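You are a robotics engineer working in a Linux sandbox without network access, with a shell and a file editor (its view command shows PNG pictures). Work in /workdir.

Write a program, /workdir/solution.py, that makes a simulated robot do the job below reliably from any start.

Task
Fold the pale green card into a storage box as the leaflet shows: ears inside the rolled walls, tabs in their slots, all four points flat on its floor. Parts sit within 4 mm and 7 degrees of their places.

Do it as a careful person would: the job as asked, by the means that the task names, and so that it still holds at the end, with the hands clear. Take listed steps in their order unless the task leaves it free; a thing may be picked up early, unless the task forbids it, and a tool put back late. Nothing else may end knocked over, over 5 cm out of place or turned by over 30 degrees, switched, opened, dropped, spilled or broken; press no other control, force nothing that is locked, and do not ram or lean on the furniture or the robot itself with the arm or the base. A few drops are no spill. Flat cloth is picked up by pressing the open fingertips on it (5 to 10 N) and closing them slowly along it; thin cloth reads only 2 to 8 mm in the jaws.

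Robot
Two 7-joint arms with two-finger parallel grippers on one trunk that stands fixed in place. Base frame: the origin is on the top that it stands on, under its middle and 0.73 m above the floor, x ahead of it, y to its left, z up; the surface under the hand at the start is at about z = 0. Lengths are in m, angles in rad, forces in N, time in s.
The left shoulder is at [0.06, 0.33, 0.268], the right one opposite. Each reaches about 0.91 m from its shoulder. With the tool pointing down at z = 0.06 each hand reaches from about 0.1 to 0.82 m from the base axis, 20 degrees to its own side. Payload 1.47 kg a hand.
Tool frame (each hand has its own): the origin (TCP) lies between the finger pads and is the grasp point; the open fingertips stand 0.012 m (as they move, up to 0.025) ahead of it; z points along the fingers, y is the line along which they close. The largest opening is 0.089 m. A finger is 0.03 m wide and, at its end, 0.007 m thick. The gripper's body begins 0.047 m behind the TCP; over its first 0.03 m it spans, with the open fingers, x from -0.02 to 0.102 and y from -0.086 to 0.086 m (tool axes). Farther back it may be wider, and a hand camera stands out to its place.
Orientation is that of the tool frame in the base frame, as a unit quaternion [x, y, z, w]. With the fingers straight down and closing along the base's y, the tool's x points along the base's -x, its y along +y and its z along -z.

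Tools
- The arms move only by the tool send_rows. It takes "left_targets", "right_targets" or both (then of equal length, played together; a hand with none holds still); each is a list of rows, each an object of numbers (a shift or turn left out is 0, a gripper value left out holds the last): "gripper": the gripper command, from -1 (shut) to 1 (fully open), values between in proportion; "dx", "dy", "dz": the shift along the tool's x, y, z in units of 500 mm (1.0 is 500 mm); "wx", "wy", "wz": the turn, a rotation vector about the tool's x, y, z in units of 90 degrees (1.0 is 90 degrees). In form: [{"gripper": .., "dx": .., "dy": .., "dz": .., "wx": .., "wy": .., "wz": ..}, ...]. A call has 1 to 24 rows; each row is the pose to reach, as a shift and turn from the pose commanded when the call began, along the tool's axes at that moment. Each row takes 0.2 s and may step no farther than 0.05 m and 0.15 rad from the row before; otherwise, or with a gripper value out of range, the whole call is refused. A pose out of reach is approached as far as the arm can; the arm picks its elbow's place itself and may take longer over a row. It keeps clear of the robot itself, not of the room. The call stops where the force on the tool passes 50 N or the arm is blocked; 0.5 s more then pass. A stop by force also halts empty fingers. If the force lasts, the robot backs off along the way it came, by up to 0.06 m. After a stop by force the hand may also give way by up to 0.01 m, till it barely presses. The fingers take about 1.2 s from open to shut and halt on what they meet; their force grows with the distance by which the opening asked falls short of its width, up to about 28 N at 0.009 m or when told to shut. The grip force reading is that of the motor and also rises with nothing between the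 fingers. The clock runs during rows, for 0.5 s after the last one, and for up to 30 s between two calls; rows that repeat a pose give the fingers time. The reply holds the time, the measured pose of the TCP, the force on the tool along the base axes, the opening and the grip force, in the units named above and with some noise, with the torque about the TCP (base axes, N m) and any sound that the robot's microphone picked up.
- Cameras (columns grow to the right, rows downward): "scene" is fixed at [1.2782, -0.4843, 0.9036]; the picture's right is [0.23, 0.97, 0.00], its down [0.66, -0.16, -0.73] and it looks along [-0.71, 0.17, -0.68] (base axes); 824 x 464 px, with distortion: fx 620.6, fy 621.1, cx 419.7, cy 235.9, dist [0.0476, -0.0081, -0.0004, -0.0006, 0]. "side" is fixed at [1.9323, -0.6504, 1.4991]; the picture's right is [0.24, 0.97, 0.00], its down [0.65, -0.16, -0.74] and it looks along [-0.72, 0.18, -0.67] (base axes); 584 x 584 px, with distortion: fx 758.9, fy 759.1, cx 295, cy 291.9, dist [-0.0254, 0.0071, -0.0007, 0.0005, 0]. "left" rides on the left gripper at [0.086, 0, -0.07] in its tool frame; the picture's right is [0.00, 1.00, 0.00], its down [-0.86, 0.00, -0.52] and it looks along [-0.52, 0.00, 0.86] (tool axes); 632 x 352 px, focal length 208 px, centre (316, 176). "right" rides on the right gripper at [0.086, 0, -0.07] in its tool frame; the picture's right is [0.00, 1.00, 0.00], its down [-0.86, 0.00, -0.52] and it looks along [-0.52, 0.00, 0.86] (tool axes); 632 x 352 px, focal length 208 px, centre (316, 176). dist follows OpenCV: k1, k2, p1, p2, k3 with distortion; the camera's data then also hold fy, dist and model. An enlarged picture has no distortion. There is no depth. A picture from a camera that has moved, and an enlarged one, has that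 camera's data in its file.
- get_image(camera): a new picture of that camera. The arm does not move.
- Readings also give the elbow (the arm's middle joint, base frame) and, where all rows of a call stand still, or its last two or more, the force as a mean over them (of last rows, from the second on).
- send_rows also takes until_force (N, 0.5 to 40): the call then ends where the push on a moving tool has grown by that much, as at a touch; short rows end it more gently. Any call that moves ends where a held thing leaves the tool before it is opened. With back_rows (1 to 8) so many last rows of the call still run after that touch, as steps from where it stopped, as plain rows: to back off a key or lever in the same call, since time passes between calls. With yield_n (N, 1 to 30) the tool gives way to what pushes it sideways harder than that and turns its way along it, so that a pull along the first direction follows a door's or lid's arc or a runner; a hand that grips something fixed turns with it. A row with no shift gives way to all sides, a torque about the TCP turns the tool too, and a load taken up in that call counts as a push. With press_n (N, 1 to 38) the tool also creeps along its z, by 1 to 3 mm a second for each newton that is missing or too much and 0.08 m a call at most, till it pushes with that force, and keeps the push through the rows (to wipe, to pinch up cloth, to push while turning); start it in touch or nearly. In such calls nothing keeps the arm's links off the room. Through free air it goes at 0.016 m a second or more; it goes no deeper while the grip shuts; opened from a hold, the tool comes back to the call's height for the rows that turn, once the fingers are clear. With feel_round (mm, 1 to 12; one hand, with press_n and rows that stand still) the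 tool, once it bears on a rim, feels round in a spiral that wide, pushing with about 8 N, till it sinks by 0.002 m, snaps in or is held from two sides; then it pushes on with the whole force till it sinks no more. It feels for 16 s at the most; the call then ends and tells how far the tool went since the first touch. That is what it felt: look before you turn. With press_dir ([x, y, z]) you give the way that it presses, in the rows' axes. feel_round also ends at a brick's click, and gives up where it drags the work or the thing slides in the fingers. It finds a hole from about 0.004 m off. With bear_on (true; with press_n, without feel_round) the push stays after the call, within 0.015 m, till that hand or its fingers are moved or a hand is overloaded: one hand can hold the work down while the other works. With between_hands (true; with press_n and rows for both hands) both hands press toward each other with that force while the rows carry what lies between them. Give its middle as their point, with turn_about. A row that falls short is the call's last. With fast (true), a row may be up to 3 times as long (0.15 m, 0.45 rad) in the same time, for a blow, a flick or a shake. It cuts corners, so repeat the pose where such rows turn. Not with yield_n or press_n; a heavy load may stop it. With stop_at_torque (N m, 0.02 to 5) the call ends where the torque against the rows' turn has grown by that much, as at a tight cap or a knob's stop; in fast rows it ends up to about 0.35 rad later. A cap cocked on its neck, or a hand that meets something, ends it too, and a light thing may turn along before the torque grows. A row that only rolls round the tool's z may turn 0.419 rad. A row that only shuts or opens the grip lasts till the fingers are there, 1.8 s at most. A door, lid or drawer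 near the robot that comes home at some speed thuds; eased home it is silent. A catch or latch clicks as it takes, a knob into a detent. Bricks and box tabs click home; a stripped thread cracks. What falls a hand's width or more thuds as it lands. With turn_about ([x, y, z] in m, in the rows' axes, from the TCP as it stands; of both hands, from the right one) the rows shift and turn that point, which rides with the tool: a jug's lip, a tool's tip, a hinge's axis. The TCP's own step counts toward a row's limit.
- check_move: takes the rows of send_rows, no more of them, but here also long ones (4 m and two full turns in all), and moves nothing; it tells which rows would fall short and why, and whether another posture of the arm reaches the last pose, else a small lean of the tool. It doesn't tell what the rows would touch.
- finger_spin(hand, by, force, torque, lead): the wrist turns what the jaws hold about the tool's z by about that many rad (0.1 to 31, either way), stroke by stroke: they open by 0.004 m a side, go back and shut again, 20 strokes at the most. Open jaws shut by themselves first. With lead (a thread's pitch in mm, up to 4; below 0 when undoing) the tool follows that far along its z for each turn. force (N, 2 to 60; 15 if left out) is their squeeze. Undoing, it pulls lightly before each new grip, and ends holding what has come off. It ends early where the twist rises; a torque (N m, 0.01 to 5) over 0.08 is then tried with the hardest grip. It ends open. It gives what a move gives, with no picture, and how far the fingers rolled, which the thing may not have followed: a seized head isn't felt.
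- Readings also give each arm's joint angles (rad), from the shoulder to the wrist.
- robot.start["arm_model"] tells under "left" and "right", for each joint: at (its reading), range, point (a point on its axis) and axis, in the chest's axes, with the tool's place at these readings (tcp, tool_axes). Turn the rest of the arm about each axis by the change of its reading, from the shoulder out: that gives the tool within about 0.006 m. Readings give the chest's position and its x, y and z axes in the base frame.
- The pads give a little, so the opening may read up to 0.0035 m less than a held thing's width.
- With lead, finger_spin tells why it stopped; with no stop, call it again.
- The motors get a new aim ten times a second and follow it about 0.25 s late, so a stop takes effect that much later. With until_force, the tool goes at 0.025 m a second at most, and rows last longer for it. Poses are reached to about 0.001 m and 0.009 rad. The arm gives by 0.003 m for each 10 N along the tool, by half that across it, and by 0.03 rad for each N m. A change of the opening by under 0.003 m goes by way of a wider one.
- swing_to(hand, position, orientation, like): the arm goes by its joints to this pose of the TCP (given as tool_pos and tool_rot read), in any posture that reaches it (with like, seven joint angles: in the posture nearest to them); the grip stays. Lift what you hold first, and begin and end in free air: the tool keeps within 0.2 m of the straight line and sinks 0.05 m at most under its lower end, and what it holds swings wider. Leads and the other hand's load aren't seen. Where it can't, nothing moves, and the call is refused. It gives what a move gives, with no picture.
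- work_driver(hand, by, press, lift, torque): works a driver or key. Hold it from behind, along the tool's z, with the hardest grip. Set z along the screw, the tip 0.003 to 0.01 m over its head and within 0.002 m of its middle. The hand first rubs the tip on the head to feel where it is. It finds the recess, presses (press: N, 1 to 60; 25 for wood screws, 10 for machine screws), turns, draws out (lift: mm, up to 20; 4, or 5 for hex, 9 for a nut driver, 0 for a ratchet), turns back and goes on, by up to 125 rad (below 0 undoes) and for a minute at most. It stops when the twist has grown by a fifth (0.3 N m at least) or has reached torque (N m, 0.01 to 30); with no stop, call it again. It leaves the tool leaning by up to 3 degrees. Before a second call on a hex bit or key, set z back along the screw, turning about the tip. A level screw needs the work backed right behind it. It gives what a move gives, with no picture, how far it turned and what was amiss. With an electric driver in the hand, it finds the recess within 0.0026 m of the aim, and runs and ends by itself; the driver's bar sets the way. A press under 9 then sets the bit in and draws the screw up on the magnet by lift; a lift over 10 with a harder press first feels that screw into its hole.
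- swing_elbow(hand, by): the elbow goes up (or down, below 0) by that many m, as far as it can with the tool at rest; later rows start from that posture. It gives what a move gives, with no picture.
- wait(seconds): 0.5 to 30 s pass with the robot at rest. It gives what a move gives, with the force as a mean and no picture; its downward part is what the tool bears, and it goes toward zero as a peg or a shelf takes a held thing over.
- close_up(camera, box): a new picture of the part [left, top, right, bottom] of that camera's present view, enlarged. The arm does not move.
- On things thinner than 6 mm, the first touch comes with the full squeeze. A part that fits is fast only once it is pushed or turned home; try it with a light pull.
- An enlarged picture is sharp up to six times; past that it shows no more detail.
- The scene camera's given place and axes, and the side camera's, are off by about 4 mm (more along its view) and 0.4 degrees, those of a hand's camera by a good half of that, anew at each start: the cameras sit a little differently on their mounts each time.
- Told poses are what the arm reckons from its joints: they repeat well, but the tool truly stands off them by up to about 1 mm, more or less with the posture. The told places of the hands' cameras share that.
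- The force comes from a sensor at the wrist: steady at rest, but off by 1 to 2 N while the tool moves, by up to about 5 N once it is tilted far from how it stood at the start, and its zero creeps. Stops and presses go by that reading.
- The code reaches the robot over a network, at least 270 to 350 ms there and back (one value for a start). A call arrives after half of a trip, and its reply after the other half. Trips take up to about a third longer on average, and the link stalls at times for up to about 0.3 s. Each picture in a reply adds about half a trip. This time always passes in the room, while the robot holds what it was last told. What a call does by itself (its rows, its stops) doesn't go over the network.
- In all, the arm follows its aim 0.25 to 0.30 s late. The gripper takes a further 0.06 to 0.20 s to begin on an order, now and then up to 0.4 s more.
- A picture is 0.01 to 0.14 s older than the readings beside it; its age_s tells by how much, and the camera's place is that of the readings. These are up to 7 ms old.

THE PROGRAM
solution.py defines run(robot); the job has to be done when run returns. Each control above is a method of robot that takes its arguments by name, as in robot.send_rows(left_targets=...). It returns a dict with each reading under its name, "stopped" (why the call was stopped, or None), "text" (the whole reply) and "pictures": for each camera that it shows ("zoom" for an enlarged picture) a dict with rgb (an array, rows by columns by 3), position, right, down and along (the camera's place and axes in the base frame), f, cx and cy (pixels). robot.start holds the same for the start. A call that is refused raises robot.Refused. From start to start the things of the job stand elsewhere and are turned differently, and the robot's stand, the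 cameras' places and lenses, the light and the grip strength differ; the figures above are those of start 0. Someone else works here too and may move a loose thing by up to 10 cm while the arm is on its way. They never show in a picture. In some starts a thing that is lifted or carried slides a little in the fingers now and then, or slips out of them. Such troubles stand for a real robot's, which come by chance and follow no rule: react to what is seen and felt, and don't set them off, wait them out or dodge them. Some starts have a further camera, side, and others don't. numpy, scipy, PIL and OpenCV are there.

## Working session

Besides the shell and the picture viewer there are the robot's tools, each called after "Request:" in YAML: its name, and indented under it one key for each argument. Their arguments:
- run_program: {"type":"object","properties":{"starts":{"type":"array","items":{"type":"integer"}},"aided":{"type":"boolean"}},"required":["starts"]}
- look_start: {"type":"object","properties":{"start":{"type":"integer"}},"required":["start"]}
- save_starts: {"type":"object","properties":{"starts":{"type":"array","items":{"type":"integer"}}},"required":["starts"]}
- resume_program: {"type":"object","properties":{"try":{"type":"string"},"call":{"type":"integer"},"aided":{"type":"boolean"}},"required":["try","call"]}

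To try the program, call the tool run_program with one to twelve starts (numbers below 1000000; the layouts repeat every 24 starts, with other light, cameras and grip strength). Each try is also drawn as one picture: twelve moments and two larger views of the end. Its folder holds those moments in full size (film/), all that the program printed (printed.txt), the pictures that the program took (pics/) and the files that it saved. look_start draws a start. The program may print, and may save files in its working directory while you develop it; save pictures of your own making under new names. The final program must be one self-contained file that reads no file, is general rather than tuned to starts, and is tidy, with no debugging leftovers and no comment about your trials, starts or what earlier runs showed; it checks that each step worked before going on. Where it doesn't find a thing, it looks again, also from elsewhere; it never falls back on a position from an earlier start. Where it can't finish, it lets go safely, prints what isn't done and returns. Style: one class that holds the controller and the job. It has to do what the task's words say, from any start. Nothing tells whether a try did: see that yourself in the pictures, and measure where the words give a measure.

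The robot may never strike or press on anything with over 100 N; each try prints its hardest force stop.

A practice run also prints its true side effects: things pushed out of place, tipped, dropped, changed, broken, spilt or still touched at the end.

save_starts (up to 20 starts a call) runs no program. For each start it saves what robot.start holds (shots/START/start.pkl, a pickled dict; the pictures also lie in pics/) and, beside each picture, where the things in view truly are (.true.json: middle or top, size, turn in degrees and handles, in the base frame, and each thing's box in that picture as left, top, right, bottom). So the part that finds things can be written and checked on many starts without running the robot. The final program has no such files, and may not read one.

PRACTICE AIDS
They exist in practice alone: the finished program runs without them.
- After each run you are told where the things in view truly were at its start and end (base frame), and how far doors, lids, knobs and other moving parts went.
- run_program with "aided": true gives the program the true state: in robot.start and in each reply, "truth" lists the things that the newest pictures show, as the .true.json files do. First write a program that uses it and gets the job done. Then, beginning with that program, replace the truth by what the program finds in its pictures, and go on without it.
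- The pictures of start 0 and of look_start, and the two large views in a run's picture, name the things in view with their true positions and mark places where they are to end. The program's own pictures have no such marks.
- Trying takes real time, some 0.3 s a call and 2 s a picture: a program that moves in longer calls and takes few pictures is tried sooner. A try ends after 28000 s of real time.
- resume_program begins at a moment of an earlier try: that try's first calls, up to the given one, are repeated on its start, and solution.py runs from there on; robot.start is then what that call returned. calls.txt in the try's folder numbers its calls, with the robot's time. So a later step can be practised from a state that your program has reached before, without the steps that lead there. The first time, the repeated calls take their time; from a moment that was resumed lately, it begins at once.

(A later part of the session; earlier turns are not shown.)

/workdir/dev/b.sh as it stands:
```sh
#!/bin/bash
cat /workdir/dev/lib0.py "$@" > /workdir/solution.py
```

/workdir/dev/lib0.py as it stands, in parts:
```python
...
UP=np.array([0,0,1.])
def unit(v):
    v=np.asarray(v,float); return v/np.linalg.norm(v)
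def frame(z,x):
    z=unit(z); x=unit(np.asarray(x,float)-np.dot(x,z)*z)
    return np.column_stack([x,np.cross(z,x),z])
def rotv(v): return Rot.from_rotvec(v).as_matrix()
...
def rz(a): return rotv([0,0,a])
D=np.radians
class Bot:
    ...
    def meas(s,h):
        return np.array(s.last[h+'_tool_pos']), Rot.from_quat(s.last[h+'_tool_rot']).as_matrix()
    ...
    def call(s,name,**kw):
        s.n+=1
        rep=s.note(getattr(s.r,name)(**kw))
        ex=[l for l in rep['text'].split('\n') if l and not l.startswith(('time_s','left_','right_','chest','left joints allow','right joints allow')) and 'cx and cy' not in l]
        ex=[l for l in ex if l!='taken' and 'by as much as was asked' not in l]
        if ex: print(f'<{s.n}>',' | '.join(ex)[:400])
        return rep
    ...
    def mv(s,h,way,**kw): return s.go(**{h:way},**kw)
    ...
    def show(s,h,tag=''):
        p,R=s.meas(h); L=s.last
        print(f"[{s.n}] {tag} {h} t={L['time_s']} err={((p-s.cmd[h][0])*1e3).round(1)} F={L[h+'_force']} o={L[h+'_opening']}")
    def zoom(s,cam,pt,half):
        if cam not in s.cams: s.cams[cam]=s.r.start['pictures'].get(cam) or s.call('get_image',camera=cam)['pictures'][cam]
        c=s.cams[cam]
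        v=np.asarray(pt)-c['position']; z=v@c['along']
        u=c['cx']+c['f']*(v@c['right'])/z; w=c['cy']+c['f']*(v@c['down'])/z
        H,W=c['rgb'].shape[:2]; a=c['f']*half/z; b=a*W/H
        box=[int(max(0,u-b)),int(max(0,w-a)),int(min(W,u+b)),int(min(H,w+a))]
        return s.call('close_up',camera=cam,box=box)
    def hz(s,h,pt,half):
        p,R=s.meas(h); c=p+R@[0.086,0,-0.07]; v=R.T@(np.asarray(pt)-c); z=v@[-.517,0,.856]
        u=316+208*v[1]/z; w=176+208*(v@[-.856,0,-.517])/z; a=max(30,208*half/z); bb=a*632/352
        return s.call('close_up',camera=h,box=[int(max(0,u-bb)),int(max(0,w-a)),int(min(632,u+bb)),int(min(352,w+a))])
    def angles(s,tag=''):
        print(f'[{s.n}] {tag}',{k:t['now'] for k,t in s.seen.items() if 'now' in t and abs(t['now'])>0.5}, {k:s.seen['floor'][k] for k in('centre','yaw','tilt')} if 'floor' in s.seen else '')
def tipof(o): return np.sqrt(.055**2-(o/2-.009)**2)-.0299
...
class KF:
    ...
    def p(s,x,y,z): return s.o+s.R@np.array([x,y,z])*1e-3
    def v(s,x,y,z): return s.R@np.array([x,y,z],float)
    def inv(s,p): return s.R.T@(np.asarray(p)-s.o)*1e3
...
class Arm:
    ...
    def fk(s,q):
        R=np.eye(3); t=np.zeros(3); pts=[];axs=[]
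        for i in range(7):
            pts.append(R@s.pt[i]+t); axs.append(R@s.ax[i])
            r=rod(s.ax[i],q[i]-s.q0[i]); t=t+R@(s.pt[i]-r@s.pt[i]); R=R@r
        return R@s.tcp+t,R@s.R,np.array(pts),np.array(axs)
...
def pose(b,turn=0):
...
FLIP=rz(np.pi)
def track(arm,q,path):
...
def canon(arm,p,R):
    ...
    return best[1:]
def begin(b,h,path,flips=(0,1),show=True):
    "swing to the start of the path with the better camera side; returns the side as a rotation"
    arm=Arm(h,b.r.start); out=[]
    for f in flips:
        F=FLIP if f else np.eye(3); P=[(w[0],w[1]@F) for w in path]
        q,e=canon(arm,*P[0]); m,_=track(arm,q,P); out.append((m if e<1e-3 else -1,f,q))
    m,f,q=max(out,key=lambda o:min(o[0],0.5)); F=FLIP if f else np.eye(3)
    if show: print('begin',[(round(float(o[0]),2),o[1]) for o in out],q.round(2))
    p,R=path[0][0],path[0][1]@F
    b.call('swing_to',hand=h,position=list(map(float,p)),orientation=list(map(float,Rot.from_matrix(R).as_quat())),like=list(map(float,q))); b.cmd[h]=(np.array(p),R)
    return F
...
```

Request:
run_program:
  starts: [1]
  aided: true

```text
start 1: the program crashed; ended at 20 s after 11 calls; force stops 0; side effects: none; picture: runs/019_start1/film.png
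truly, at the start (base frame, m): pale green storage box middle [0.385, 0.436, 0.01], turned -91.0 degrees; pale green storage box left wall middle [0.386, 0.516, 0.01], turned to -0.0 degrees (shut 90.0, open 0.0); pale green storage box left rim middle [0.386, 0.543, 0.01], turned to -0.0 degrees (shut 90.0, open 0.0); pale green storage box left near ear middle [0.458, 0.514, 0.01], turned to -0.0 degrees (shut 90.0, open 0.0); pale green storage box left inner wall middle [0.387, 0.569, 0.01], turned to -0.0 degrees (shut 90.0, open 0.0); pale green storage box back wall middle [0.465, 0.435, 0.01], turned to -0.0 degrees (shut 90.0, open 0.0); pale green storage box left far ear middle [0.314, 0.516, 0.01], turned to -0.0 degrees (shut 90.0, open 0.0); pale green storage box back rim middle [0.492, 0.434, 0.01], turned to -0.0 degrees (shut 90.0, open 0.0); pale green storage box left point middle [0.387, 0.61, 0.01], turned to -0.0 degrees (shut -90.0, open 0.0); pale green storage box front wall middle [0.305, 0.437, 0.01], turned to -0.0 degrees (shut 90.0, open 0.0); pale green storage box back inner wall middle [0.519, 0.434, 0.01], turned to -0.0 degrees (shut 90.0, open 0.0); storage box board middle [0.442, 0.377, 0.005], turned -136.0 degrees; pale green storage box front rim middle [0.277, 0.437, 0.01], turned to -0.0 degrees (shut 90.0, open 0.0); pale green storage box right wall middle [0.384, 0.356, 0.01], turned to -0.0 degrees (shut 90.0, open 0.0); pale green storage box right far ear middle [0.456, 0.355, 0.01], turned to -0.0 degrees (shut 90.0, open 0.0); pale green storage box front inner wall middle [0.251, 0.438, 0.01], turned to -0.0 degrees (shut 90.0, open 0.0)
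truly, at the end (base frame, m): pale green storage box middle [0.365, 0.47, 0.01], turned -88.0 degrees; pale green storage box left wall middle [0.362, 0.55, 0.01], turned to 0.1 degrees (shut 90.0, open 0.0); pale green storage box left rim middle [0.361, 0.578, 0.01], turned to -0.0 degrees (shut 90.0, open 0.0); pale green storage box left far ear middle [0.29, 0.547, 0.01], turned to 0.0 degrees (shut 90.0, open 0.0); pale green storage box left near ear middle [0.434, 0.552, 0.01], turned to 0.1 degrees (shut 90.0, open 0.0); pale green storage box left inner wall middle [0.36, 0.604, 0.01], turned to -0.0 degrees (shut 90.0, open 0.0); pale green storage box front wall middle [0.285, 0.467, 0.01], turned to 0.0 degrees (shut 90.0, open 0.0); pale green storage box back wall middle [0.445, 0.473, 0.01], turned to 0.0 degrees (shut 90.0, open 0.0); pale green storage box front rim middle [0.258, 0.466, 0.01], turned to 0.0 degrees (shut 90.0, open 0.0); pale green storage box back rim middle [0.472, 0.474, 0.01], turned to 0.0 degrees (shut 90.0, open 0.0); pale green storage box left point middle [0.358, 0.644, 0.01], turned to 0.0 degrees (shut -90.0, open 0.0); pale green storage box right wall middle [0.368, 0.39, 0.01], turned to -0.0 degrees (shut 90.0, open 0.0); pale green storage box front inner wall middle [0.231, 0.465, 0.01], turned to 0.0 degrees (shut 90.0, open 0.0); pale green storage box right near ear middle [0.296, 0.388, 0.01], turned to 0.0 degrees (shut 90.0, open 0.0); pale green storage box back inner wall middle [0.499, 0.475, 0.01], turned to 0.0 degrees (shut 90.0, open 0.0); pale green storage box right far ear middle [0.44, 0.394, 0.01], turned to 0.0 degrees (shut 90.0, open 0.0)
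truly, parts that move: pale green storage box left wall turns from 90 (shut) to 0 (open) degrees: -0 at the start, -0 to 0.1 on the way, 0.1 at the end; pale green storage box left rim turns from 90 (shut) to 0 (open) degrees: -0 at the start, -0 to -0 on the way, -0 at the end; pale green storage box left near ear turns from 90 (shut) to 0 (open) degrees: -0 at the start, -0 to 0.1 on the way, 0.1 at the end; pale green storage box left inner wall turns from 90 (shut) to 0 (open) degrees: -0 at the start, -0 to -0 on the way, -0 at the end; pale green storage box back wall turns from 90 (shut) to 0 (open) degrees: -0 at the start, -0 to -0 on the way, 0 at the end; pale green storage box left far ear turns from 90 (shut) to 0 (open) degrees: -0 at the start, -0 to -0 on the way, 0 at the end; pale green storage box back rim turns from 90 (shut) to 0 (open) degrees: -0 at the start, -0 to -0 on the way, 0 at the end; pale green storage box left point turns from -90 (shut) to 0 (open) degrees: -0 at the start, -0 to -0 on the way, 0 at the end
[2]  {} {'centre': [0.385, 0.436, 0.01], 'yaw': -91.0, 'tilt': 0}
[0.3848 0.4359 0.009 ] 89.19685433586675 [  0.222  -82.0462   0.    ]
begin [(0.73, 0), (0.39, 1)] [-0.65 -0.13  0.02  2.3   0.36  1.26  0.76]
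z 1.8468160701952465
[6]  left t=14.6 err=[ 0.  -0.2  0.4] F=[-0.4, -0.8, 1.0] o=0.0
[7]  {} {'centre': [0.385, 0.44, 0.01], 'yaw': -91.0, 'tilt': 0}
[8]  left t=17.9 err=[-0.4  0.6  0.3] F=[0.7, -1.5, 2.6] o=0.0
[9]  {} {'centre': [0.365, 0.47, 0.01], 'yaw': -88.0, 'tilt': 0}
Traceback (most recent call last):
  File "solution.py", line 206, in run
    top(b,W,K.p(35,30,0)); K=pose(b); print(K.o,np.degrees(K.ang),B.inv(K.o))
    ~~~^^^^^^^^^^^^^^^^^^
  File "solution.py", line 191, in top
    begin(b,h,[(p,R)],flips=(0,),show=False); b.call('get_image',camera=h); b.angles(tag)
    ~~~~~^^^^^^^^^^^^^^^^^^^^^^^^^^^^^^^^^^^
  File "solution.py", line 185, in begin
    b.call('swing_to',hand=h,position=list(map(float,p)),orientation=list(map(float,Rot.from_matrix(R).as_quat())),like=list(map(float,q))); b.cmd[h]=(np.array(p),R)
    ~~~~~~^^^^^^^^^^^^^^^^^^^^^^^^^^^^^^^^^^^^^^^^^^^^^^^^^^^^^^^^^^^^^^^^^^^^^^^^^^^^^^^^^^^^^^^^^^^^^^^^^^^^^^^^^^^^^^^^^^^^^^^^^^^^^^^^^
  File "solution.py", line 32, in call
    rep=s.note(getattr(s.r,name)(**kw))
               ~~~~~~~~~~~~~~~~~^^^^^^
Refused: it found no way there; nothing moved
```

```bash
cd /workdir
cat runs/019_start1/calls.txt; cat > /tmp/t.py <<'E'
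exec(open('/workdir/dev/lib0.py').read())
st=pickle.load(open('/workdir/shots/1/start.pkl','rb'))
arm=Arm('left',st); print(arm.lim, arm.ax, arm.pt, st['left_joint angles'], st['right_joint angles'], st['left_tool_pos'], st['right_tool_pos'])
for pt in ([0.385,0.436],[0.355,0.471]):
    sh=np.array([0.06,0.33,0]); r=unit((np.array([*pt,0])-sh)*[1,1,0]); t=D(31)
    R=frame(-UP*np.cos(t)+r*np.sin(t),r); p=np.array([pt[0],pt[1],0.27])-R@[0.086,0,-0.07]
    print(p,canon(arm,p,R))
E
python3 /tmp/t.py
```

```text
1 4.2 s swing_to
2 4.5 s get_image
3 6.7 s swing_to
4 9.2 s send_rows
5 11.9 s send_rows
6 14.6 s send_rows
7 14.9 s close_up
8 17.9 s send_rows
9 18.2 s close_up
10 19.8 s send_rows
[[-3.0543  3.0543]
 [-2.0246  2.0595]
 [-3.0543  3.0543]
 [-0.0524  3.1591]
 [-3.0543  3.0543]
 [-1.6581  3.1067]
 [-3.0543  3.0543]] [[ 0.      0.     -1.    ]
 [-0.7534  0.6576  0.    ]
 [ 0.2255  0.2584 -0.9394]
 [-0.5073  0.8543  0.1132]
 [-0.8302 -0.5197  0.2018]
 [-0.5303  0.8478  0.002 ]
 [ 0.0013 -0.0015  1.    ]] [[ 0.0599  0.3299  0.268 ]
 [ 0.0599  0.3299  0.268 ]
 [-0.0062  0.2542  0.5433]
 [ 0.0375  0.2779  0.5603]
 [ 0.3397  0.4565  0.5666]
 [ 0.3397  0.4565  0.5666]
 [ 0.4041  0.497   0.4695]] [-0.853, -0.351, 0.337, 2.107, 0.113, 1.368, 2.583] [0.778, 0.051, 0.063, 1.688, -0.003, 1.405, -2.3] [0.4042, 0.4972, 0.3195] [0.3899, 0.0366, 0.3309]
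[0.3492 0.4243 0.1657] (array([-0.3525, -0.961 ,  0.0854,  3.1291,  0.1396,  0.3978, -0.0825]), np.float64(0.023978870785779254))
[0.321  0.4548 0.1657] (array([-0.47  , -1.1119,  0.0594,  3.1291,  0.0926,  0.5021, -0.0519]), np.float64(0.05468043739087886))
```

```bash
cd /workdir; python3 - <<'E'
s=open('dev/lib0.py').read()
i=s.index('def begin(b,h,path')
s=s[:i]+'''def travel(b,h,q,p,R):
    arm=Arm(h,b.r.start); q0=np.array(b.last[h+'_joint angles']); n=int(np.abs(q-q0).max()/0.12)+1
    p0,R0=b.cmd[h]; a,Ra=arm.fk(q0)[:2]; way=[]
    for i in range(1,n):
        P,Q=arm.fk(q0+(q-q0)*i/n)[:2]; P=P+(p0-a)*(1-i/n); P[2]=max(P[2],min(p0[2],p[2])); way.append((P,Q))
    b.mv(h,way+[(p,R)],step=0.048,turn=0.145)
    d=np.abs(np.array(b.last[h+'_joint angles'])-q)
    if d.max()>0.35:
        print('posture off',np.array(b.last[h+'_joint angles']).round(2),q.round(2))
        b.call('swing_to',hand=h,position=list(map(float,p)),orientation=list(map(float,Rot.from_matrix(R).as_quat())),like=list(map(float,q))); b.cmd[h]=(np.array(p),R)
def choose(b,h,paths,show=True):
    arm=Arm(h,b.r.start); out=[]; now=np.array(b.last[h+'_joint angles'])
    for i,P in enumerate(paths):
        q,e=canon(arm,*P[0][:2]); m,_=track(arm,q,P); out.append((m if e<1e-3 else -1,i,q))
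    m,i,q=max(out,key=lambda o:min(o[0],0.4)-0.01*np.abs(o[2]-now).max())
    if show: print('choose',[round(float(o[0]),2) for o in out],i,q.round(2))
    travel(b,h,q,*paths[i][0][:2]); return i
def begin(b,h,path,show=True):
    Fs=[np.eye(3),FLIP]
    return Fs[choose(b,h,[[(w[0],w[1]@F) for w in path] for F in Fs],show)]
def top(b,h,pt,z=0.27,tag='',t=25):
    "look down at pt"
    paths=[]
    for a in range(0,360,45):
        r=rz(D(a))[:,0]; R=frame(-UP*np.cos(D(t))+r*np.sin(D(t)),r)
        paths.append([(np.array([pt[0],pt[1],0])-R@[-.517,0,.856]*z-R@[0.086,0,-0.07],R)])
    choose(b,h,paths,show=False); b.call('get_image',camera=h); b.angles(tag)
'''
open('dev/lib0.py','w').write(s)
E
cat > dev/e13.py <<'E'
def run(robot):
    b=Bot(robot); W='left'
    B=KF([0.442,0.377],D(-136))
    top(b,W,[0.365,0.47,0]); K=pose(b); print(K.o,np.degrees(K.ang),B.inv(K.o))
    # compass
    s=-1; piv=K.p(51,s*(48.3+15+3),2)
    def P(yaw,tilt,dz):
        G=rz(D(-s*yaw))@K.R@rotv([0,-D(tilt),0])
        R=G@frame(-UP,[0,1,0])
        return piv+UP*dz*1e-3+G@np.array([0.0444+0.0035,0,tipof(0.0888)]),R,1
    F=begin(b,W,[P(0,0,120),P(0,0,0),P(5,0,0),P(12,40,0),P(12,40,100)]); Q=lambda *a:(P(*a)[0],P(*a)[1]@F,1)
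    b.mv(W,[Q(0,-1.2,100)]*4+[Q(0,-1.2,7)]); b.mv(W,[Q(0,-1.2,-5)],until_force=2,step=0.001)
    z=(b.cmd[W][0]-Q(0,-1.2,0)[0])[2]*1e3; print('z',z); z-=2
    def look(tag): b.show(W); print(b.last[W+'_moment']); b.call('get_image',camera=W); b.angles(tag)
    b.mv(W,[Q(0,-1.2,z)]*2+[Q(4,-1.2,z),Q(5,1,z),Q(6,5,z),Q(7,10,z)],step=0.002,turn=0.02); look(10)
    b.mv(W,[Q(8,12,z),Q(10,25,z)],step=0.003,turn=0.04); look(25)
    b.mv(W,[Q(11,27,z),Q(13,42,z)],step=0.003,turn=0.04); look(42)
    b.mv(W,[Q(8,42,z),Q(8,42,20)],step=0.003,turn=0.04); look('free'); b.zoom('scene',K.p(50,0,30),0.15)
E
dev/b.sh dev/e13.py
```

```text
(no output)
```

Request:
resume_program:
  try: "019_start1"
  call: 10
  aided: true

```text
start 1: the program ran to its end; ended at 52 s after 17 calls; force stops 0; side effects: none; picture: runs/020_start1/film.png
truly, at the start (base frame, m): pale green storage box middle [0.385, 0.436, 0.01], turned -91.0 degrees; pale green storage box left wall middle [0.386, 0.516, 0.01], turned to -0.0 degrees (shut 90.0, open 0.0); pale green storage box left rim middle [0.386, 0.543, 0.01], turned to -0.0 degrees (shut 90.0, open 0.0); pale green storage box left near ear middle [0.458, 0.514, 0.01], turned to -0.0 degrees (shut 90.0, open 0.0); pale green storage box left inner wall middle [0.387, 0.569, 0.01], turned to -0.0 degrees (shut 90.0, open 0.0); pale green storage box back wall middle [0.465, 0.435, 0.01], turned to -0.0 degrees (shut 90.0, open 0.0); pale green storage box left far ear middle [0.314, 0.516, 0.01], turned to -0.0 degrees (shut 90.0, open 0.0); pale green storage box back rim middle [0.492, 0.434, 0.01], turned to -0.0 degrees (shut 90.0, open 0.0); pale green storage box left point middle [0.387, 0.61, 0.01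], turned to -0.0 degrees (shut -90.0, open 0.0); pale green storage box front wall middle [0.305, 0.437, 0.01], turned to -0.0 degrees (shut 90.0, open 0.0); pale green storage box back inner wall middle [0.519, 0.434, 0.01], turned to -0.0 degrees (shut 90.0, open 0.0); storage box board middle [0.442, 0.377, 0.005], turned -136.0 degrees; pale green storage box front rim middle [0.277, 0.437, 0.01], turned to -0.0 degrees (shut 90.0, open 0.0); pale green storage box right wall middle [0.384, 0.356, 0.01], turned to -0.0 degrees (shut 90.0, open 0.0); pale green storage box right far ear middle [0.456, 0.355, 0.01], turned to -0.0 degrees (shut 90.0, open 0.0); pale green storage box front inner wall middle [0.251, 0.438, 0.01], turned to -0.0 degrees (shut 90.0, open 0.0)
truly, at the end (base frame, m): pale green storage box middle [0.366, 0.468, 0.01], turned -86.0 degrees; pale green storage box left near ear middle [0.432, 0.553, 0.01], turned to 0.0 degrees (shut 90.0, open 0.0); pale green storage box left wall middle [0.36, 0.548, 0.01], turned to 0.4 degrees (shut 90.0, open 0.0); pale green storage box left rim middle [0.358, 0.575, 0.01], turned to 0.0 degrees (shut 90.0, open 0.0); pale green storage box back wall middle [0.446, 0.474, 0.01], turned to -0.0 degrees (shut 90.0, open 0.0); pale green storage box left inner wall middle [0.356, 0.602, 0.011], turned to -0.0 degrees (shut 90.0, open 0.0); pale green storage box back rim middle [0.474, 0.476, 0.01], turned to 0.0 degrees (shut 90.0, open 0.0); pale green storage box back inner wall middle [0.5, 0.478, 0.01], turned to 0.0 degrees (shut 90.0, open 0.0); pale green storage box left point middle [0.353, 0.642, 0.011], turned to 0.0 degrees (shut -90.0, open 0.0); pale green storage box back point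 middle [0.54, 0.481, 0.01], turned to -0.0 degrees (shut -90.0, open 0.0); pale green storage box left far ear middle [0.289, 0.542, 0.01], turned to 0.0 degrees (shut 90.0, open 0.0); pale green storage box right far ear middle [0.444, 0.395, 0.01], turned to 0.0 degrees (shut 90.0, open 0.0); pale green storage box front wall middle [0.286, 0.462, 0.01], turned to 0.0 degrees (shut 90.0, open 0.0); pale green storage box right wall middle [0.372, 0.388, 0.01], turned to -0.0 degrees (shut 90.0, open 0.0); storage box board middle [0.442, 0.377, 0.005], turned -136.0 degrees; pale green storage box front rim middle [0.259, 0.46, 0.01], turned to 0.0 degrees (shut 90.0, open 0.0)
truly, parts that move: pale green storage box left wall turns from 90 (shut) to 0 (open) degrees: -0 at the start, -0 to 0.4 on the way, 0.4 at the end; pale green storage box left rim turns from 90 (shut) to 0 (open) degrees: -0 at the start, -0 to -0 on the way, 0 at the end; pale green storage box left near ear turns from 90 (shut) to 0 (open) degrees: -0 at the start, -0 to 0.1 on the way, 0 at the end; pale green storage box left inner wall turns from 90 (shut) to 0 (open) degrees: -0 at the start, -0 to -0 on the way, -0 at the end; pale green storage box back wall turns from 90 (shut) to 0 (open) degrees: -0 at the start, -0 to -0 on the way, -0 at the end; pale green storage box left far ear turns from 90 (shut) to 0 (open) degrees: -0 at the start, -0 to -0 on the way, 0 at the end; pale green storage box back rim turns from 90 (shut) to 0 (open) degrees: -0 at the start, -0 to -0 on the way, 0 at the end; pale green storage box left point turns from -90 (shut) to 0 (open) degrees: -0 at the start, -0 to -0 on the way, 0 at the end
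posture off [-0.55 -0.5   0.41  2.73 -0.32  0.83  1.6 ] [-0.12 -0.46 -0.02  2.71 -0.57  0.91  1.8 ]
[3]  {} {'centre': [0.365, 0.47, 0.01], 'yaw': -88.0, 'tilt': 0}
[0.365  0.4701 0.009 ] 92.1440441121688 [  -9.2508 -120.4817    0.    ]
choose [-0.07, 0.72] 1 [-0.58  0.01  0.    2.29 -0.    0.84 -0.54]
posture off [-0.07  0.02 -0.52  2.29  0.01  0.84 -0.55] [-0.58  0.01  0.    2.29 -0.    0.84 -0.54]
z 0.012586229771838903
[8]  left t=41.0 err=[-0.  -0.2  0.9] F=[0.5, 0.5, 2.5] o=0.0891
[-0.22, -0.02, 0.04]
[9] 10 {} {'centre': [0.366, 0.468, 0.01], 'yaw': -86.0, 'tilt': 0}
[10]  left t=43.7 err=[-0.2 -0.2  0.8] F=[-0.2, 0.6, 1.5] o=0.0891
[-0.16, -0.07, -0.01]
[11] 25 {} {'centre': [0.366, 0.468, 0.01], 'yaw': -86.0, 'tilt': 0}
[12]  left t=46.6 err=[ 0.3 -0.   0.9] F=[-0.1, 1.0, 1.5] o=0.0891
[-0.15, 0.0, 0.04]
[13] 42 {} {'centre': [0.366, 0.468, 0.01], 'yaw': -86.0, 'tilt': 0}
[14]  left t=50.2 err=[-0.1 -0.2 -0.4] F=[-0.2, 1.5, -0.9] o=0.0888
[-0.07, -0.01, 0.01]
[15] free {} {'centre': [0.366, 0.468, 0.01], 'yaw': -86.0, 'tilt': 0}
```

```bash
cd /workdir; cat > dev/e13.py <<'E'
def run(robot):
    b=Bot(robot); W='left'
    top(b,W,[0.365,0.47,0]); K=pose(b)
    s=-1; piv=K.p(51,s*(48.3+15+3),2)
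    def P(yaw,tilt,dz):
        G=rz(D(-s*yaw))@K.R@rotv([0,-D(tilt),0])
        R=G@frame(-UP,[0,1,0])
        return piv+UP*dz*1e-3+G@np.array([0.0444+0.0035,0,tipof(0.0888)]),R,1
    F=begin(b,W,[P(0,0,120),P(0,0,0),P(5,0,0),P(12,40,0),P(12,40,100)]); Q=lambda *a:(P(*a)[0],P(*a)[1]@F,1)
    b.mv(W,[Q(0,-1.2,100)]*4+[Q(0,-1.2,7)]*3); f0=np.array(b.last[W+'_force']); m0=np.array(b.last[W+'_moment']); b.mv(W,[Q(0,-1.2,-5)],until_force=2,step=0.001)
    z=(b.cmd[W][0]-Q(0,-1.2,0)[0])[2]*1e3; print('z',z); z-=4
    def look(tag):
        p,R=b.meas(W); y=R[:,1]*np.sign(R[:,1]@K.v(1,0,0)); t=p+R[:,2]*0.012
        print(tag,'in',K.inv(t-0.048*y).round(1),'out',K.inv(t+0.048*y).round(1),'F',(K.R.T@(b.last[W+'_force']-f0)).round(1),'M',(K.R.T@(b.last[W+'_moment']-m0)).round(2))
        b.hz(W,t+0.045*y,0.03); b.angles()
    for yaw,tilt in ((0,-1.2),(3,-1.2),(5,-1.2),(6,-0.5),(7,0.2),(8,1),(9,3),(10,6),(11,10)):
        b.mv(W,[Q(yaw,tilt,z)],step=0.001,turn=0.01); look((yaw,tilt))
E
dev/b.sh dev/e13.py
```

```text
(no output)
```

Request:
resume_program:
  try: "019_start1"
  call: 10
  aided: true

```text
start 1: the program ran to its end; ended at 59 s after 25 calls; force stops 0; side effects: storage is still touched; storage back is still touched; picture: runs/021_start1/film.png
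truly, at the start (base frame, m): pale green storage box middle [0.385, 0.436, 0.01], turned -91.0 degrees; pale green storage box left wall middle [0.386, 0.516, 0.01], turned to -0.0 degrees (shut 90.0, open 0.0); pale green storage box left rim middle [0.386, 0.543, 0.01], turned to -0.0 degrees (shut 90.0, open 0.0); pale green storage box left near ear middle [0.458, 0.514, 0.01], turned to -0.0 degrees (shut 90.0, open 0.0); pale green storage box left inner wall middle [0.387, 0.569, 0.01], turned to -0.0 degrees (shut 90.0, open 0.0); pale green storage box back wall middle [0.465, 0.435, 0.01], turned to -0.0 degrees (shut 90.0, open 0.0); pale green storage box left far ear middle [0.314, 0.516, 0.01], turned to -0.0 degrees (shut 90.0, open 0.0); pale green storage box back rim middle [0.492, 0.434, 0.01], turned to -0.0 degrees (shut 90.0, open 0.0); pale green storage box left point middle [0.387, 0.61, 0.01], turned to -0.0 degrees (shut -90.0, open 0.0); pale green storage box front wall middle [0.305, 0.437, 0.01], turned to -0.0 degrees (shut 90.0, open 0.0); pale green storage box back inner wall middle [0.519, 0.434, 0.01], turned to -0.0 degrees (shut 90.0, open 0.0); storage box board middle [0.442, 0.377, 0.005], turned -136.0 degrees; pale green storage box front rim middle [0.277, 0.437, 0.01], turned to -0.0 degrees (shut 90.0, open 0.0); pale green storage box right wall middle [0.384, 0.356, 0.01], turned to -0.0 degrees (shut 90.0, open 0.0); pale green storage box right far ear middle [0.456, 0.355, 0.01], turned to -0.0 degrees (shut 90.0, open 0.0); pale green storage box front inner wall middle [0.251, 0.438, 0.01], turned to -0.0 degrees (shut 90.0, open 0.0)
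truly, at the end (base frame, m): pale green storage box middle [0.37, 0.464, 0.01], turned -81.0 degrees; pale green storage box left near ear middle [0.428, 0.555, 0.01], turned to 0.2 degrees (shut 90.0, open 0.0); pale green storage box left wall middle [0.357, 0.543, 0.01], turned to 0.4 degrees (shut 90.0, open 0.0); pale green storage box left rim middle [0.352, 0.57, 0.01], turned to -0.0 degrees (shut 90.0, open 0.0); pale green storage box left inner wall middle [0.348, 0.596, 0.011], turned to -0.0 degrees (shut 90.0, open 0.0); pale green storage box back wall middle [0.449, 0.478, 0.01], turned to -0.0 degrees (shut 90.0, open 0.0); pale green storage box back rim middle [0.476, 0.482, 0.01], turned to 0.1 degrees (shut 90.0, open 0.0); pale green storage box left point middle [0.341, 0.636, 0.011], turned to 0.0 degrees (shut -90.0, open 0.0); pale green storage box back inner wall middle [0.502, 0.487, 0.01], turned to 0.0 degrees (shut 90.0, open 0.0); pale green storage box left far ear middle [0.286, 0.531, 0.01], turned to 0.0 degrees (shut 90.0, open 0.0); pale green storage box back point middle [0.541, 0.493, 0.01], turned to -0.0 degrees (shut -90.0, open 0.0); pale green storage box right far ear middle [0.454, 0.398, 0.01], turned to 0.2 degrees (shut 90.0, open 0.0); pale green storage box front wall middle [0.291, 0.451, 0.01], turned to 0.0 degrees (shut 90.0, open 0.0); pale green storage box right wall middle [0.383, 0.385, 0.01], turned to -0.0 degrees (shut 90.0, open 0.0); storage box board middle [0.442, 0.377, 0.005], turned -136.0 degrees; pale green storage box front rim middle [0.264, 0.447, 0.01], turned to 0.0 degrees (shut 90.0, open 0.0)
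truly, parts that move: pale green storage box left wall turns from 90 (shut) to 0 (open) degrees: -0 at the start, -0 to 0.4 on the way, 0.4 at the end; pale green storage box left rim turns from 90 (shut) to 0 (open) degrees: -0 at the start, -0 to -0 on the way, -0 at the end; pale green storage box left near ear turns from 90 (shut) to 0 (open) degrees: -0 at the start, -0 to 0.2 on the way, 0.2 at the end; pale green storage box left inner wall turns from 90 (shut) to 0 (open) degrees: -0 at the start, -0 to -0 on the way, -0 at the end; pale green storage box back wall turns from 90 (shut) to 0 (open) degrees: -0 at the start, -0 to 0.2 on the way, -0 at the end; pale green storage box left far ear turns from 90 (shut) to 0 (open) degrees: -0 at the start, -0 to -0 on the way, 0 at the end; pale green storage box back rim turns from 90 (shut) to 0 (open) degrees: -0 at the start, -0 to 0.1 on the way, 0.1 at the end; pale green storage box left point turns from -90 (shut) to 0 (open) degrees: -0 at the start, -0 to -0 on the way, 0 at the end
posture off [-0.55 -0.5   0.41  2.72 -0.32  0.83  1.6 ] [-0.12 -0.46 -0.02  2.71 -0.57  0.91  1.8 ]
[3]  {} {'centre': [0.365, 0.47, 0.01], 'yaw': -88.0, 'tilt': 0}
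choose [-0.07, 0.72] 1 [-0.58  0.01  0.    2.29 -0.    0.84 -0.54]
posture off [-0.06  0.02 -0.52  2.29  0.01  0.84 -0.55] [-0.58  0.01  0.    2.29 -0.    0.84 -0.54]
z 0.012586229771838903
(0, -1.2) in [ 51.5 -66.6   1.9] out [147.4 -66.6  -0.1] F [-0.9  3.   8.9] M [0.09 0.01 0.01]
[9]  {} {'centre': [0.365, 0.47, 0.01], 'yaw': -88.0, 'tilt': 0}
OFF left 0.004657603304420405 [-0.129, 0.326, -0.438, 2.344, 0.307, 0.527, -0.731]
(3, -1.2) in [ 51.6 -68.7   1.8] out [147.5 -64.4   0. ] F [ 0.5 -2.1  6.1] M [ 0.04  0.13 -0.11]
[11]  {} {'centre': [0.365, 0.47, 0.01], 'yaw': -88.0, 'tilt': 0}
OFF left 0.0048687658698692285 [-0.124, 0.323, -0.442, 2.353, 0.312, 0.517, -0.703]
(5, -1.2) in [ 51.6 -69.2   1.6] out [147.3 -61.6   0. ] F [ 1.5 -4.7 10.5] M [ 0.09 -0.05 -0.27]
[13]  {} {'centre': [0.366, 0.47, 0.01], 'yaw': -87.0, 'tilt': 0}
OFF left 0.004010417538464898 [-0.117, 0.319, -0.449, 2.361, 0.314, 0.506, -0.677]
(6, -0.5) in [ 51.3 -69.6   0.9] out [146.8 -59.3  -0.1] F [ 0.5 -7.2 14.6] M [ 0.14  0.11 -0.17]
[15]  {} {'centre': [0.367, 0.469, 0.01], 'yaw': -86.0, 'tilt': 0}
(7, 0.2) in [ 50.8 -68.5   0.1] out [146.  -56.4  -0.1] F [-0.4 -9.5 17.3] M [ 0.01  0.19 -0.11]
[17]  {} {'centre': [0.368, 0.468, 0.01], 'yaw': -84.0, 'tilt': 0}
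(8, 1) in [ 50.1 -67.7  -1.1] out [145.1 -53.9  -0.1] F [-0.9 -8.4 15.8] M [-0.1   0.42  0.05]
[19]  {} {'centre': [0.369, 0.466, 0.01], 'yaw': -83.0, 'tilt': 0}
<20> stopped in row 4 (left hand): the held thing left the tool; the commanded pose is now the measured one
(9, 3) in [ 48.2 -66.4  -0.9] out [142.8 -49.9   1.7] F [0.9 1.3 2.3] M [-0.05  0.13 -0.03]
[21]  {} {'centre': [0.37, 0.464, 0.01], 'yaw': -80.0, 'tilt': 0}
(10, 6) in [ 48.  -66.6  -1.2] out [142.  -48.8   6.1] F [ 1.  -0.2  1.7] M [0.   0.12 0.02]
[23]  {} {'centre': [0.37, 0.464, 0.01], 'yaw': -80.0, 'tilt': 0}
(11, 10) in [ 48.5 -66.8  -1.1] out [141.5 -47.8  13.2] F [ 0.9 -0.4  2.2] M [0.01 0.16 0.01]
[25]  {} {'centre': [0.37, 0.464, 0.01], 'yaw': -81.0, 'tilt': 0}
```

```bash
cd /workdir
cat > dev/e8.py <<'E'
def run(robot):
    b=Bot(robot); W,H='left','right'
    K=KF([0.385,0.436],D(89))
    def fin(r,z,t=0,y=3.5):
        t=D(t); R=frame(K.v(-np.sin(t),0,-np.cos(t)),K.v(1,0,0))
        return K.p(r,y,z)-R[:,2]*0.0244+0.015*R[:,0],R
    def look(tag,half=0.04):
        p,R=b.meas(W); b.hz(W,p+R[:,2]*0.025,half); b.angles(tag)
    def at(tag):
        p,R=b.meas(W); q=K.inv(p+R[:,2]*0.0244-0.015*R[:,0])
        print(tag,q.round(1),'F',(K.R.T@np.array(b.last.get(W+'_mean force',b.last[W+'_force']))).round(2))
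    b.mv(W,[(*fin(210,80,0),-1),fin(210,6,0)]); at('pre'); print(b.last['left_joint angles'])
    b.mv(W,[fin(210,-5,0)],until_force=1.5,step=0.001); at('touch')
    dz=(b.cmd[W][0]-fin(210,0,0)[0])[2]*1e3; print('dz',dz)
    for over in (0.5,1.5,3):
        b.mv(W,[fin(207,dz+3,0)]+[fin(207,dz-0.3,0)]*4); at('down')
        b.mv(W,[fin(202-over,dz-0.3,0)]*5,step=0.001); at(f'in{over}')
        b.mv(W,[fin(202-over-0.5,dz+3,0)]*4,step=0.001); at('3')
        b.mv(W,[fin(202-over-1,dz+10,0)]*4,step=0.002); at('10'); look('10')
        b.mv(W,[fin(207,dz+10,0)]*2,step=0.003)
    look('end')
E
dev/b.sh dev/e8.py
```

```text
(no output)
```

Request:
resume_program:
  try: "012_start1"
  call: 8
  aided: true

```text
start 1: the program ran to its end; ended at 59 s after 21 calls; force stops 0; side effects: storage is still touched; picture: runs/022_start1/film.png
truly, at the start (base frame, m): pale green storage box middle [0.385, 0.436, 0.01], turned -91.0 degrees; pale green storage box left wall middle [0.386, 0.516, 0.01], turned to -0.0 degrees (shut 90.0, open 0.0); pale green storage box left rim middle [0.386, 0.543, 0.01], turned to -0.0 degrees (shut 90.0, open 0.0); pale green storage box left near ear middle [0.458, 0.514, 0.01], turned to -0.0 degrees (shut 90.0, open 0.0); pale green storage box left inner wall middle [0.387, 0.569, 0.01], turned to -0.0 degrees (shut 90.0, open 0.0); pale green storage box back wall middle [0.465, 0.435, 0.01], turned to -0.0 degrees (shut 90.0, open 0.0); pale green storage box left far ear middle [0.314, 0.516, 0.01], turned to -0.0 degrees (shut 90.0, open 0.0); pale green storage box back rim middle [0.492, 0.434, 0.01], turned to -0.0 degrees (shut 90.0, open 0.0); pale green storage box left point middle [0.387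, 0.61, 0.01], turned to -0.0 degrees (shut -90.0, open 0.0); pale green storage box front wall middle [0.305, 0.437, 0.01], turned to -0.0 degrees (shut 90.0, open 0.0); pale green storage box back inner wall middle [0.519, 0.434, 0.01], turned to -0.0 degrees (shut 90.0, open 0.0); storage box board middle [0.442, 0.377, 0.005], turned -136.0 degrees; pale green storage box front rim middle [0.277, 0.437, 0.01], turned to -0.0 degrees (shut 90.0, open 0.0); pale green storage box right wall middle [0.384, 0.356, 0.01], turned to -0.0 degrees (shut 90.0, open 0.0); pale green storage box right far ear middle [0.456, 0.355, 0.01], turned to -0.0 degrees (shut 90.0, open 0.0); pale green storage box front inner wall middle [0.251, 0.438, 0.01], turned to -0.0 degrees (shut 90.0, open 0.0)
truly, at the end (base frame, m): pale green storage box middle [0.385, 0.436, 0.01], turned -91.0 degrees; pale green storage box right wall middle [0.384, 0.355, 0.01], turned to 0.0 degrees (shut 90.0, open 0.0); pale green storage box left point middle [0.387, 0.609, 0.014], turned to 1.3 degrees (shut -90.0, open 0.0); pale green storage box right rim middle [0.383, 0.328, 0.01], turned to -0.0 degrees (shut 90.0, open 0.0); storage box board middle [0.442, 0.377, 0.005], turned -136.0 degrees; pale green storage box right near ear middle [0.312, 0.357, 0.01], turned to 0.0 degrees (shut 90.0, open 0.0); pale green storage box right far ear middle [0.456, 0.355, 0.01], turned to 0.0 degrees (shut 90.0, open 0.0); pale green storage box right inner wall middle [0.383, 0.302, 0.01], turned to -0.0 degrees (shut 90.0, open 0.0); pale green storage box front wall middle [0.305, 0.437, 0.01], turned to 0.0 degrees (shut 90.0, open 0.0); pale green storage box left inner wall middle [0.387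, 0.569, 0.012], turned to 1.0 degrees (shut 90.0, open 0.0); pale green storage box back wall middle [0.465, 0.434, 0.01], turned to 0.0 degrees (shut 90.0, open 0.0); pale green storage box front rim middle [0.277, 0.437, 0.01], turned to -0.0 degrees (shut 90.0, open 0.0); pale green storage box left rim middle [0.386, 0.543, 0.011], turned to 0.9 degrees (shut 90.0, open 0.0); pale green storage box back rim middle [0.492, 0.434, 0.01], turned to -0.0 degrees (shut 90.0, open 0.0); pale green storage box right point middle [0.382, 0.262, 0.01], turned to 0.0 degrees (shut -90.0, open 0.0); pale green storage box left wall middle [0.386, 0.516, 0.01], turned to 0.5 degrees (shut 90.0, open 0.0)
truly, parts that move: pale green storage box left wall turns from 90 (shut) to 0 (open) degrees: -0 at the start, -0 to 0.5 on the way, 0.5 at the end; pale green storage box left rim turns from 90 (shut) to 0 (open) degrees: -0 at the start, -0 to 3.5 on the way, 0.9 at the end; pale green storage box left near ear turns from 90 (shut) to 0 (open) degrees: -0 at the start, -0 to -0 on the way, -0 at the end; pale green storage box left inner wall turns from 90 (shut) to 0 (open) degrees: -0 at the start, -0 to 3.6 on the way, 1 at the end; pale green storage box back wall turns from 90 (shut) to 0 (open) degrees: -0 at the start, -0 to -0 on the way, 0 at the end; pale green storage box left far ear turns from 90 (shut) to 0 (open) degrees: -0 at the start, -0 to -0 on the way, 0 at the end; pale green storage box back rim turns from 90 (shut) to 0 (open) degrees: -0 at the start, -0 to -0 on the way, -0 at the end; pale green storage box left point turns from -90 (shut) to 0 (open) degrees: -0 at the start, -0 to 6.9 on the way, 1.3 at the end
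pre [210.2   3.7   6.5] F [0.12 0.27 0.23]
[-0.995, 0.309, 0.197, 2.264, -0.113, 0.581, 0.841]
touch [210.2   3.6  -0.1] F [0.12 0.27 0.23]
dz -0.09999999999999593
down [206.9   3.7  -0.1] F [0.2  0.18 0.11]
in0.5 [202.2   3.6  -0.3] F [2.29 0.1  0.64]
3 [202.3   3.8   2.6] F [ 3.02 -0.34 -0.08]
10 [201.6   3.9   9.5] F [ 3.25  0.86 -0.03]
[7] 10 {'left point': 1.8, 'left inner wall': 2.1, 'left rim': 2.1} {'centre': [0.385, 0.436, 0.01], 'yaw': -91.0, 'tilt': 0}
down [207.2   3.8  -0.1] F [0.34 0.28 1.1 ]
in1.5 [202.1   3.6   0.1] F [ 4.06  0.73 -0.2 ]
3 [201.8   4.    3.2] F [ 3.7  -0.17  0.13]
10 [200.7   3.6  10.4] F [ 2.94 -0.06  0.4 ]
[13] 10 {'left point': 4.2, 'left inner wall': 3.6, 'left rim': 3.5} {'centre': [0.385, 0.436, 0.01], 'yaw': -91.0, 'tilt': 0}
down [206.5   3.5  -0.3] F [-0.31  0.52  1.39]
in3 [202.    3.4   0.8] F [4.98 0.53 0.19]
3 [201.6   3.2   3.7] F [5.09 0.55 0.13]
10 [200.7   3.4  10.4] F [4.72 0.65 0.34]
[19] 10 {'left point': 6.9, 'left inner wall': 3.3, 'left rim': 2.9} {'centre': [0.385, 0.436, 0.01], 'yaw': -91.0, 'tilt': 0}
[21] end {'left point': 1.3, 'left inner wall': 1.0, 'left rim': 0.9} {'centre': [0.385, 0.436, 0.01], 'yaw': -91.0, 'tilt': 0}
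```

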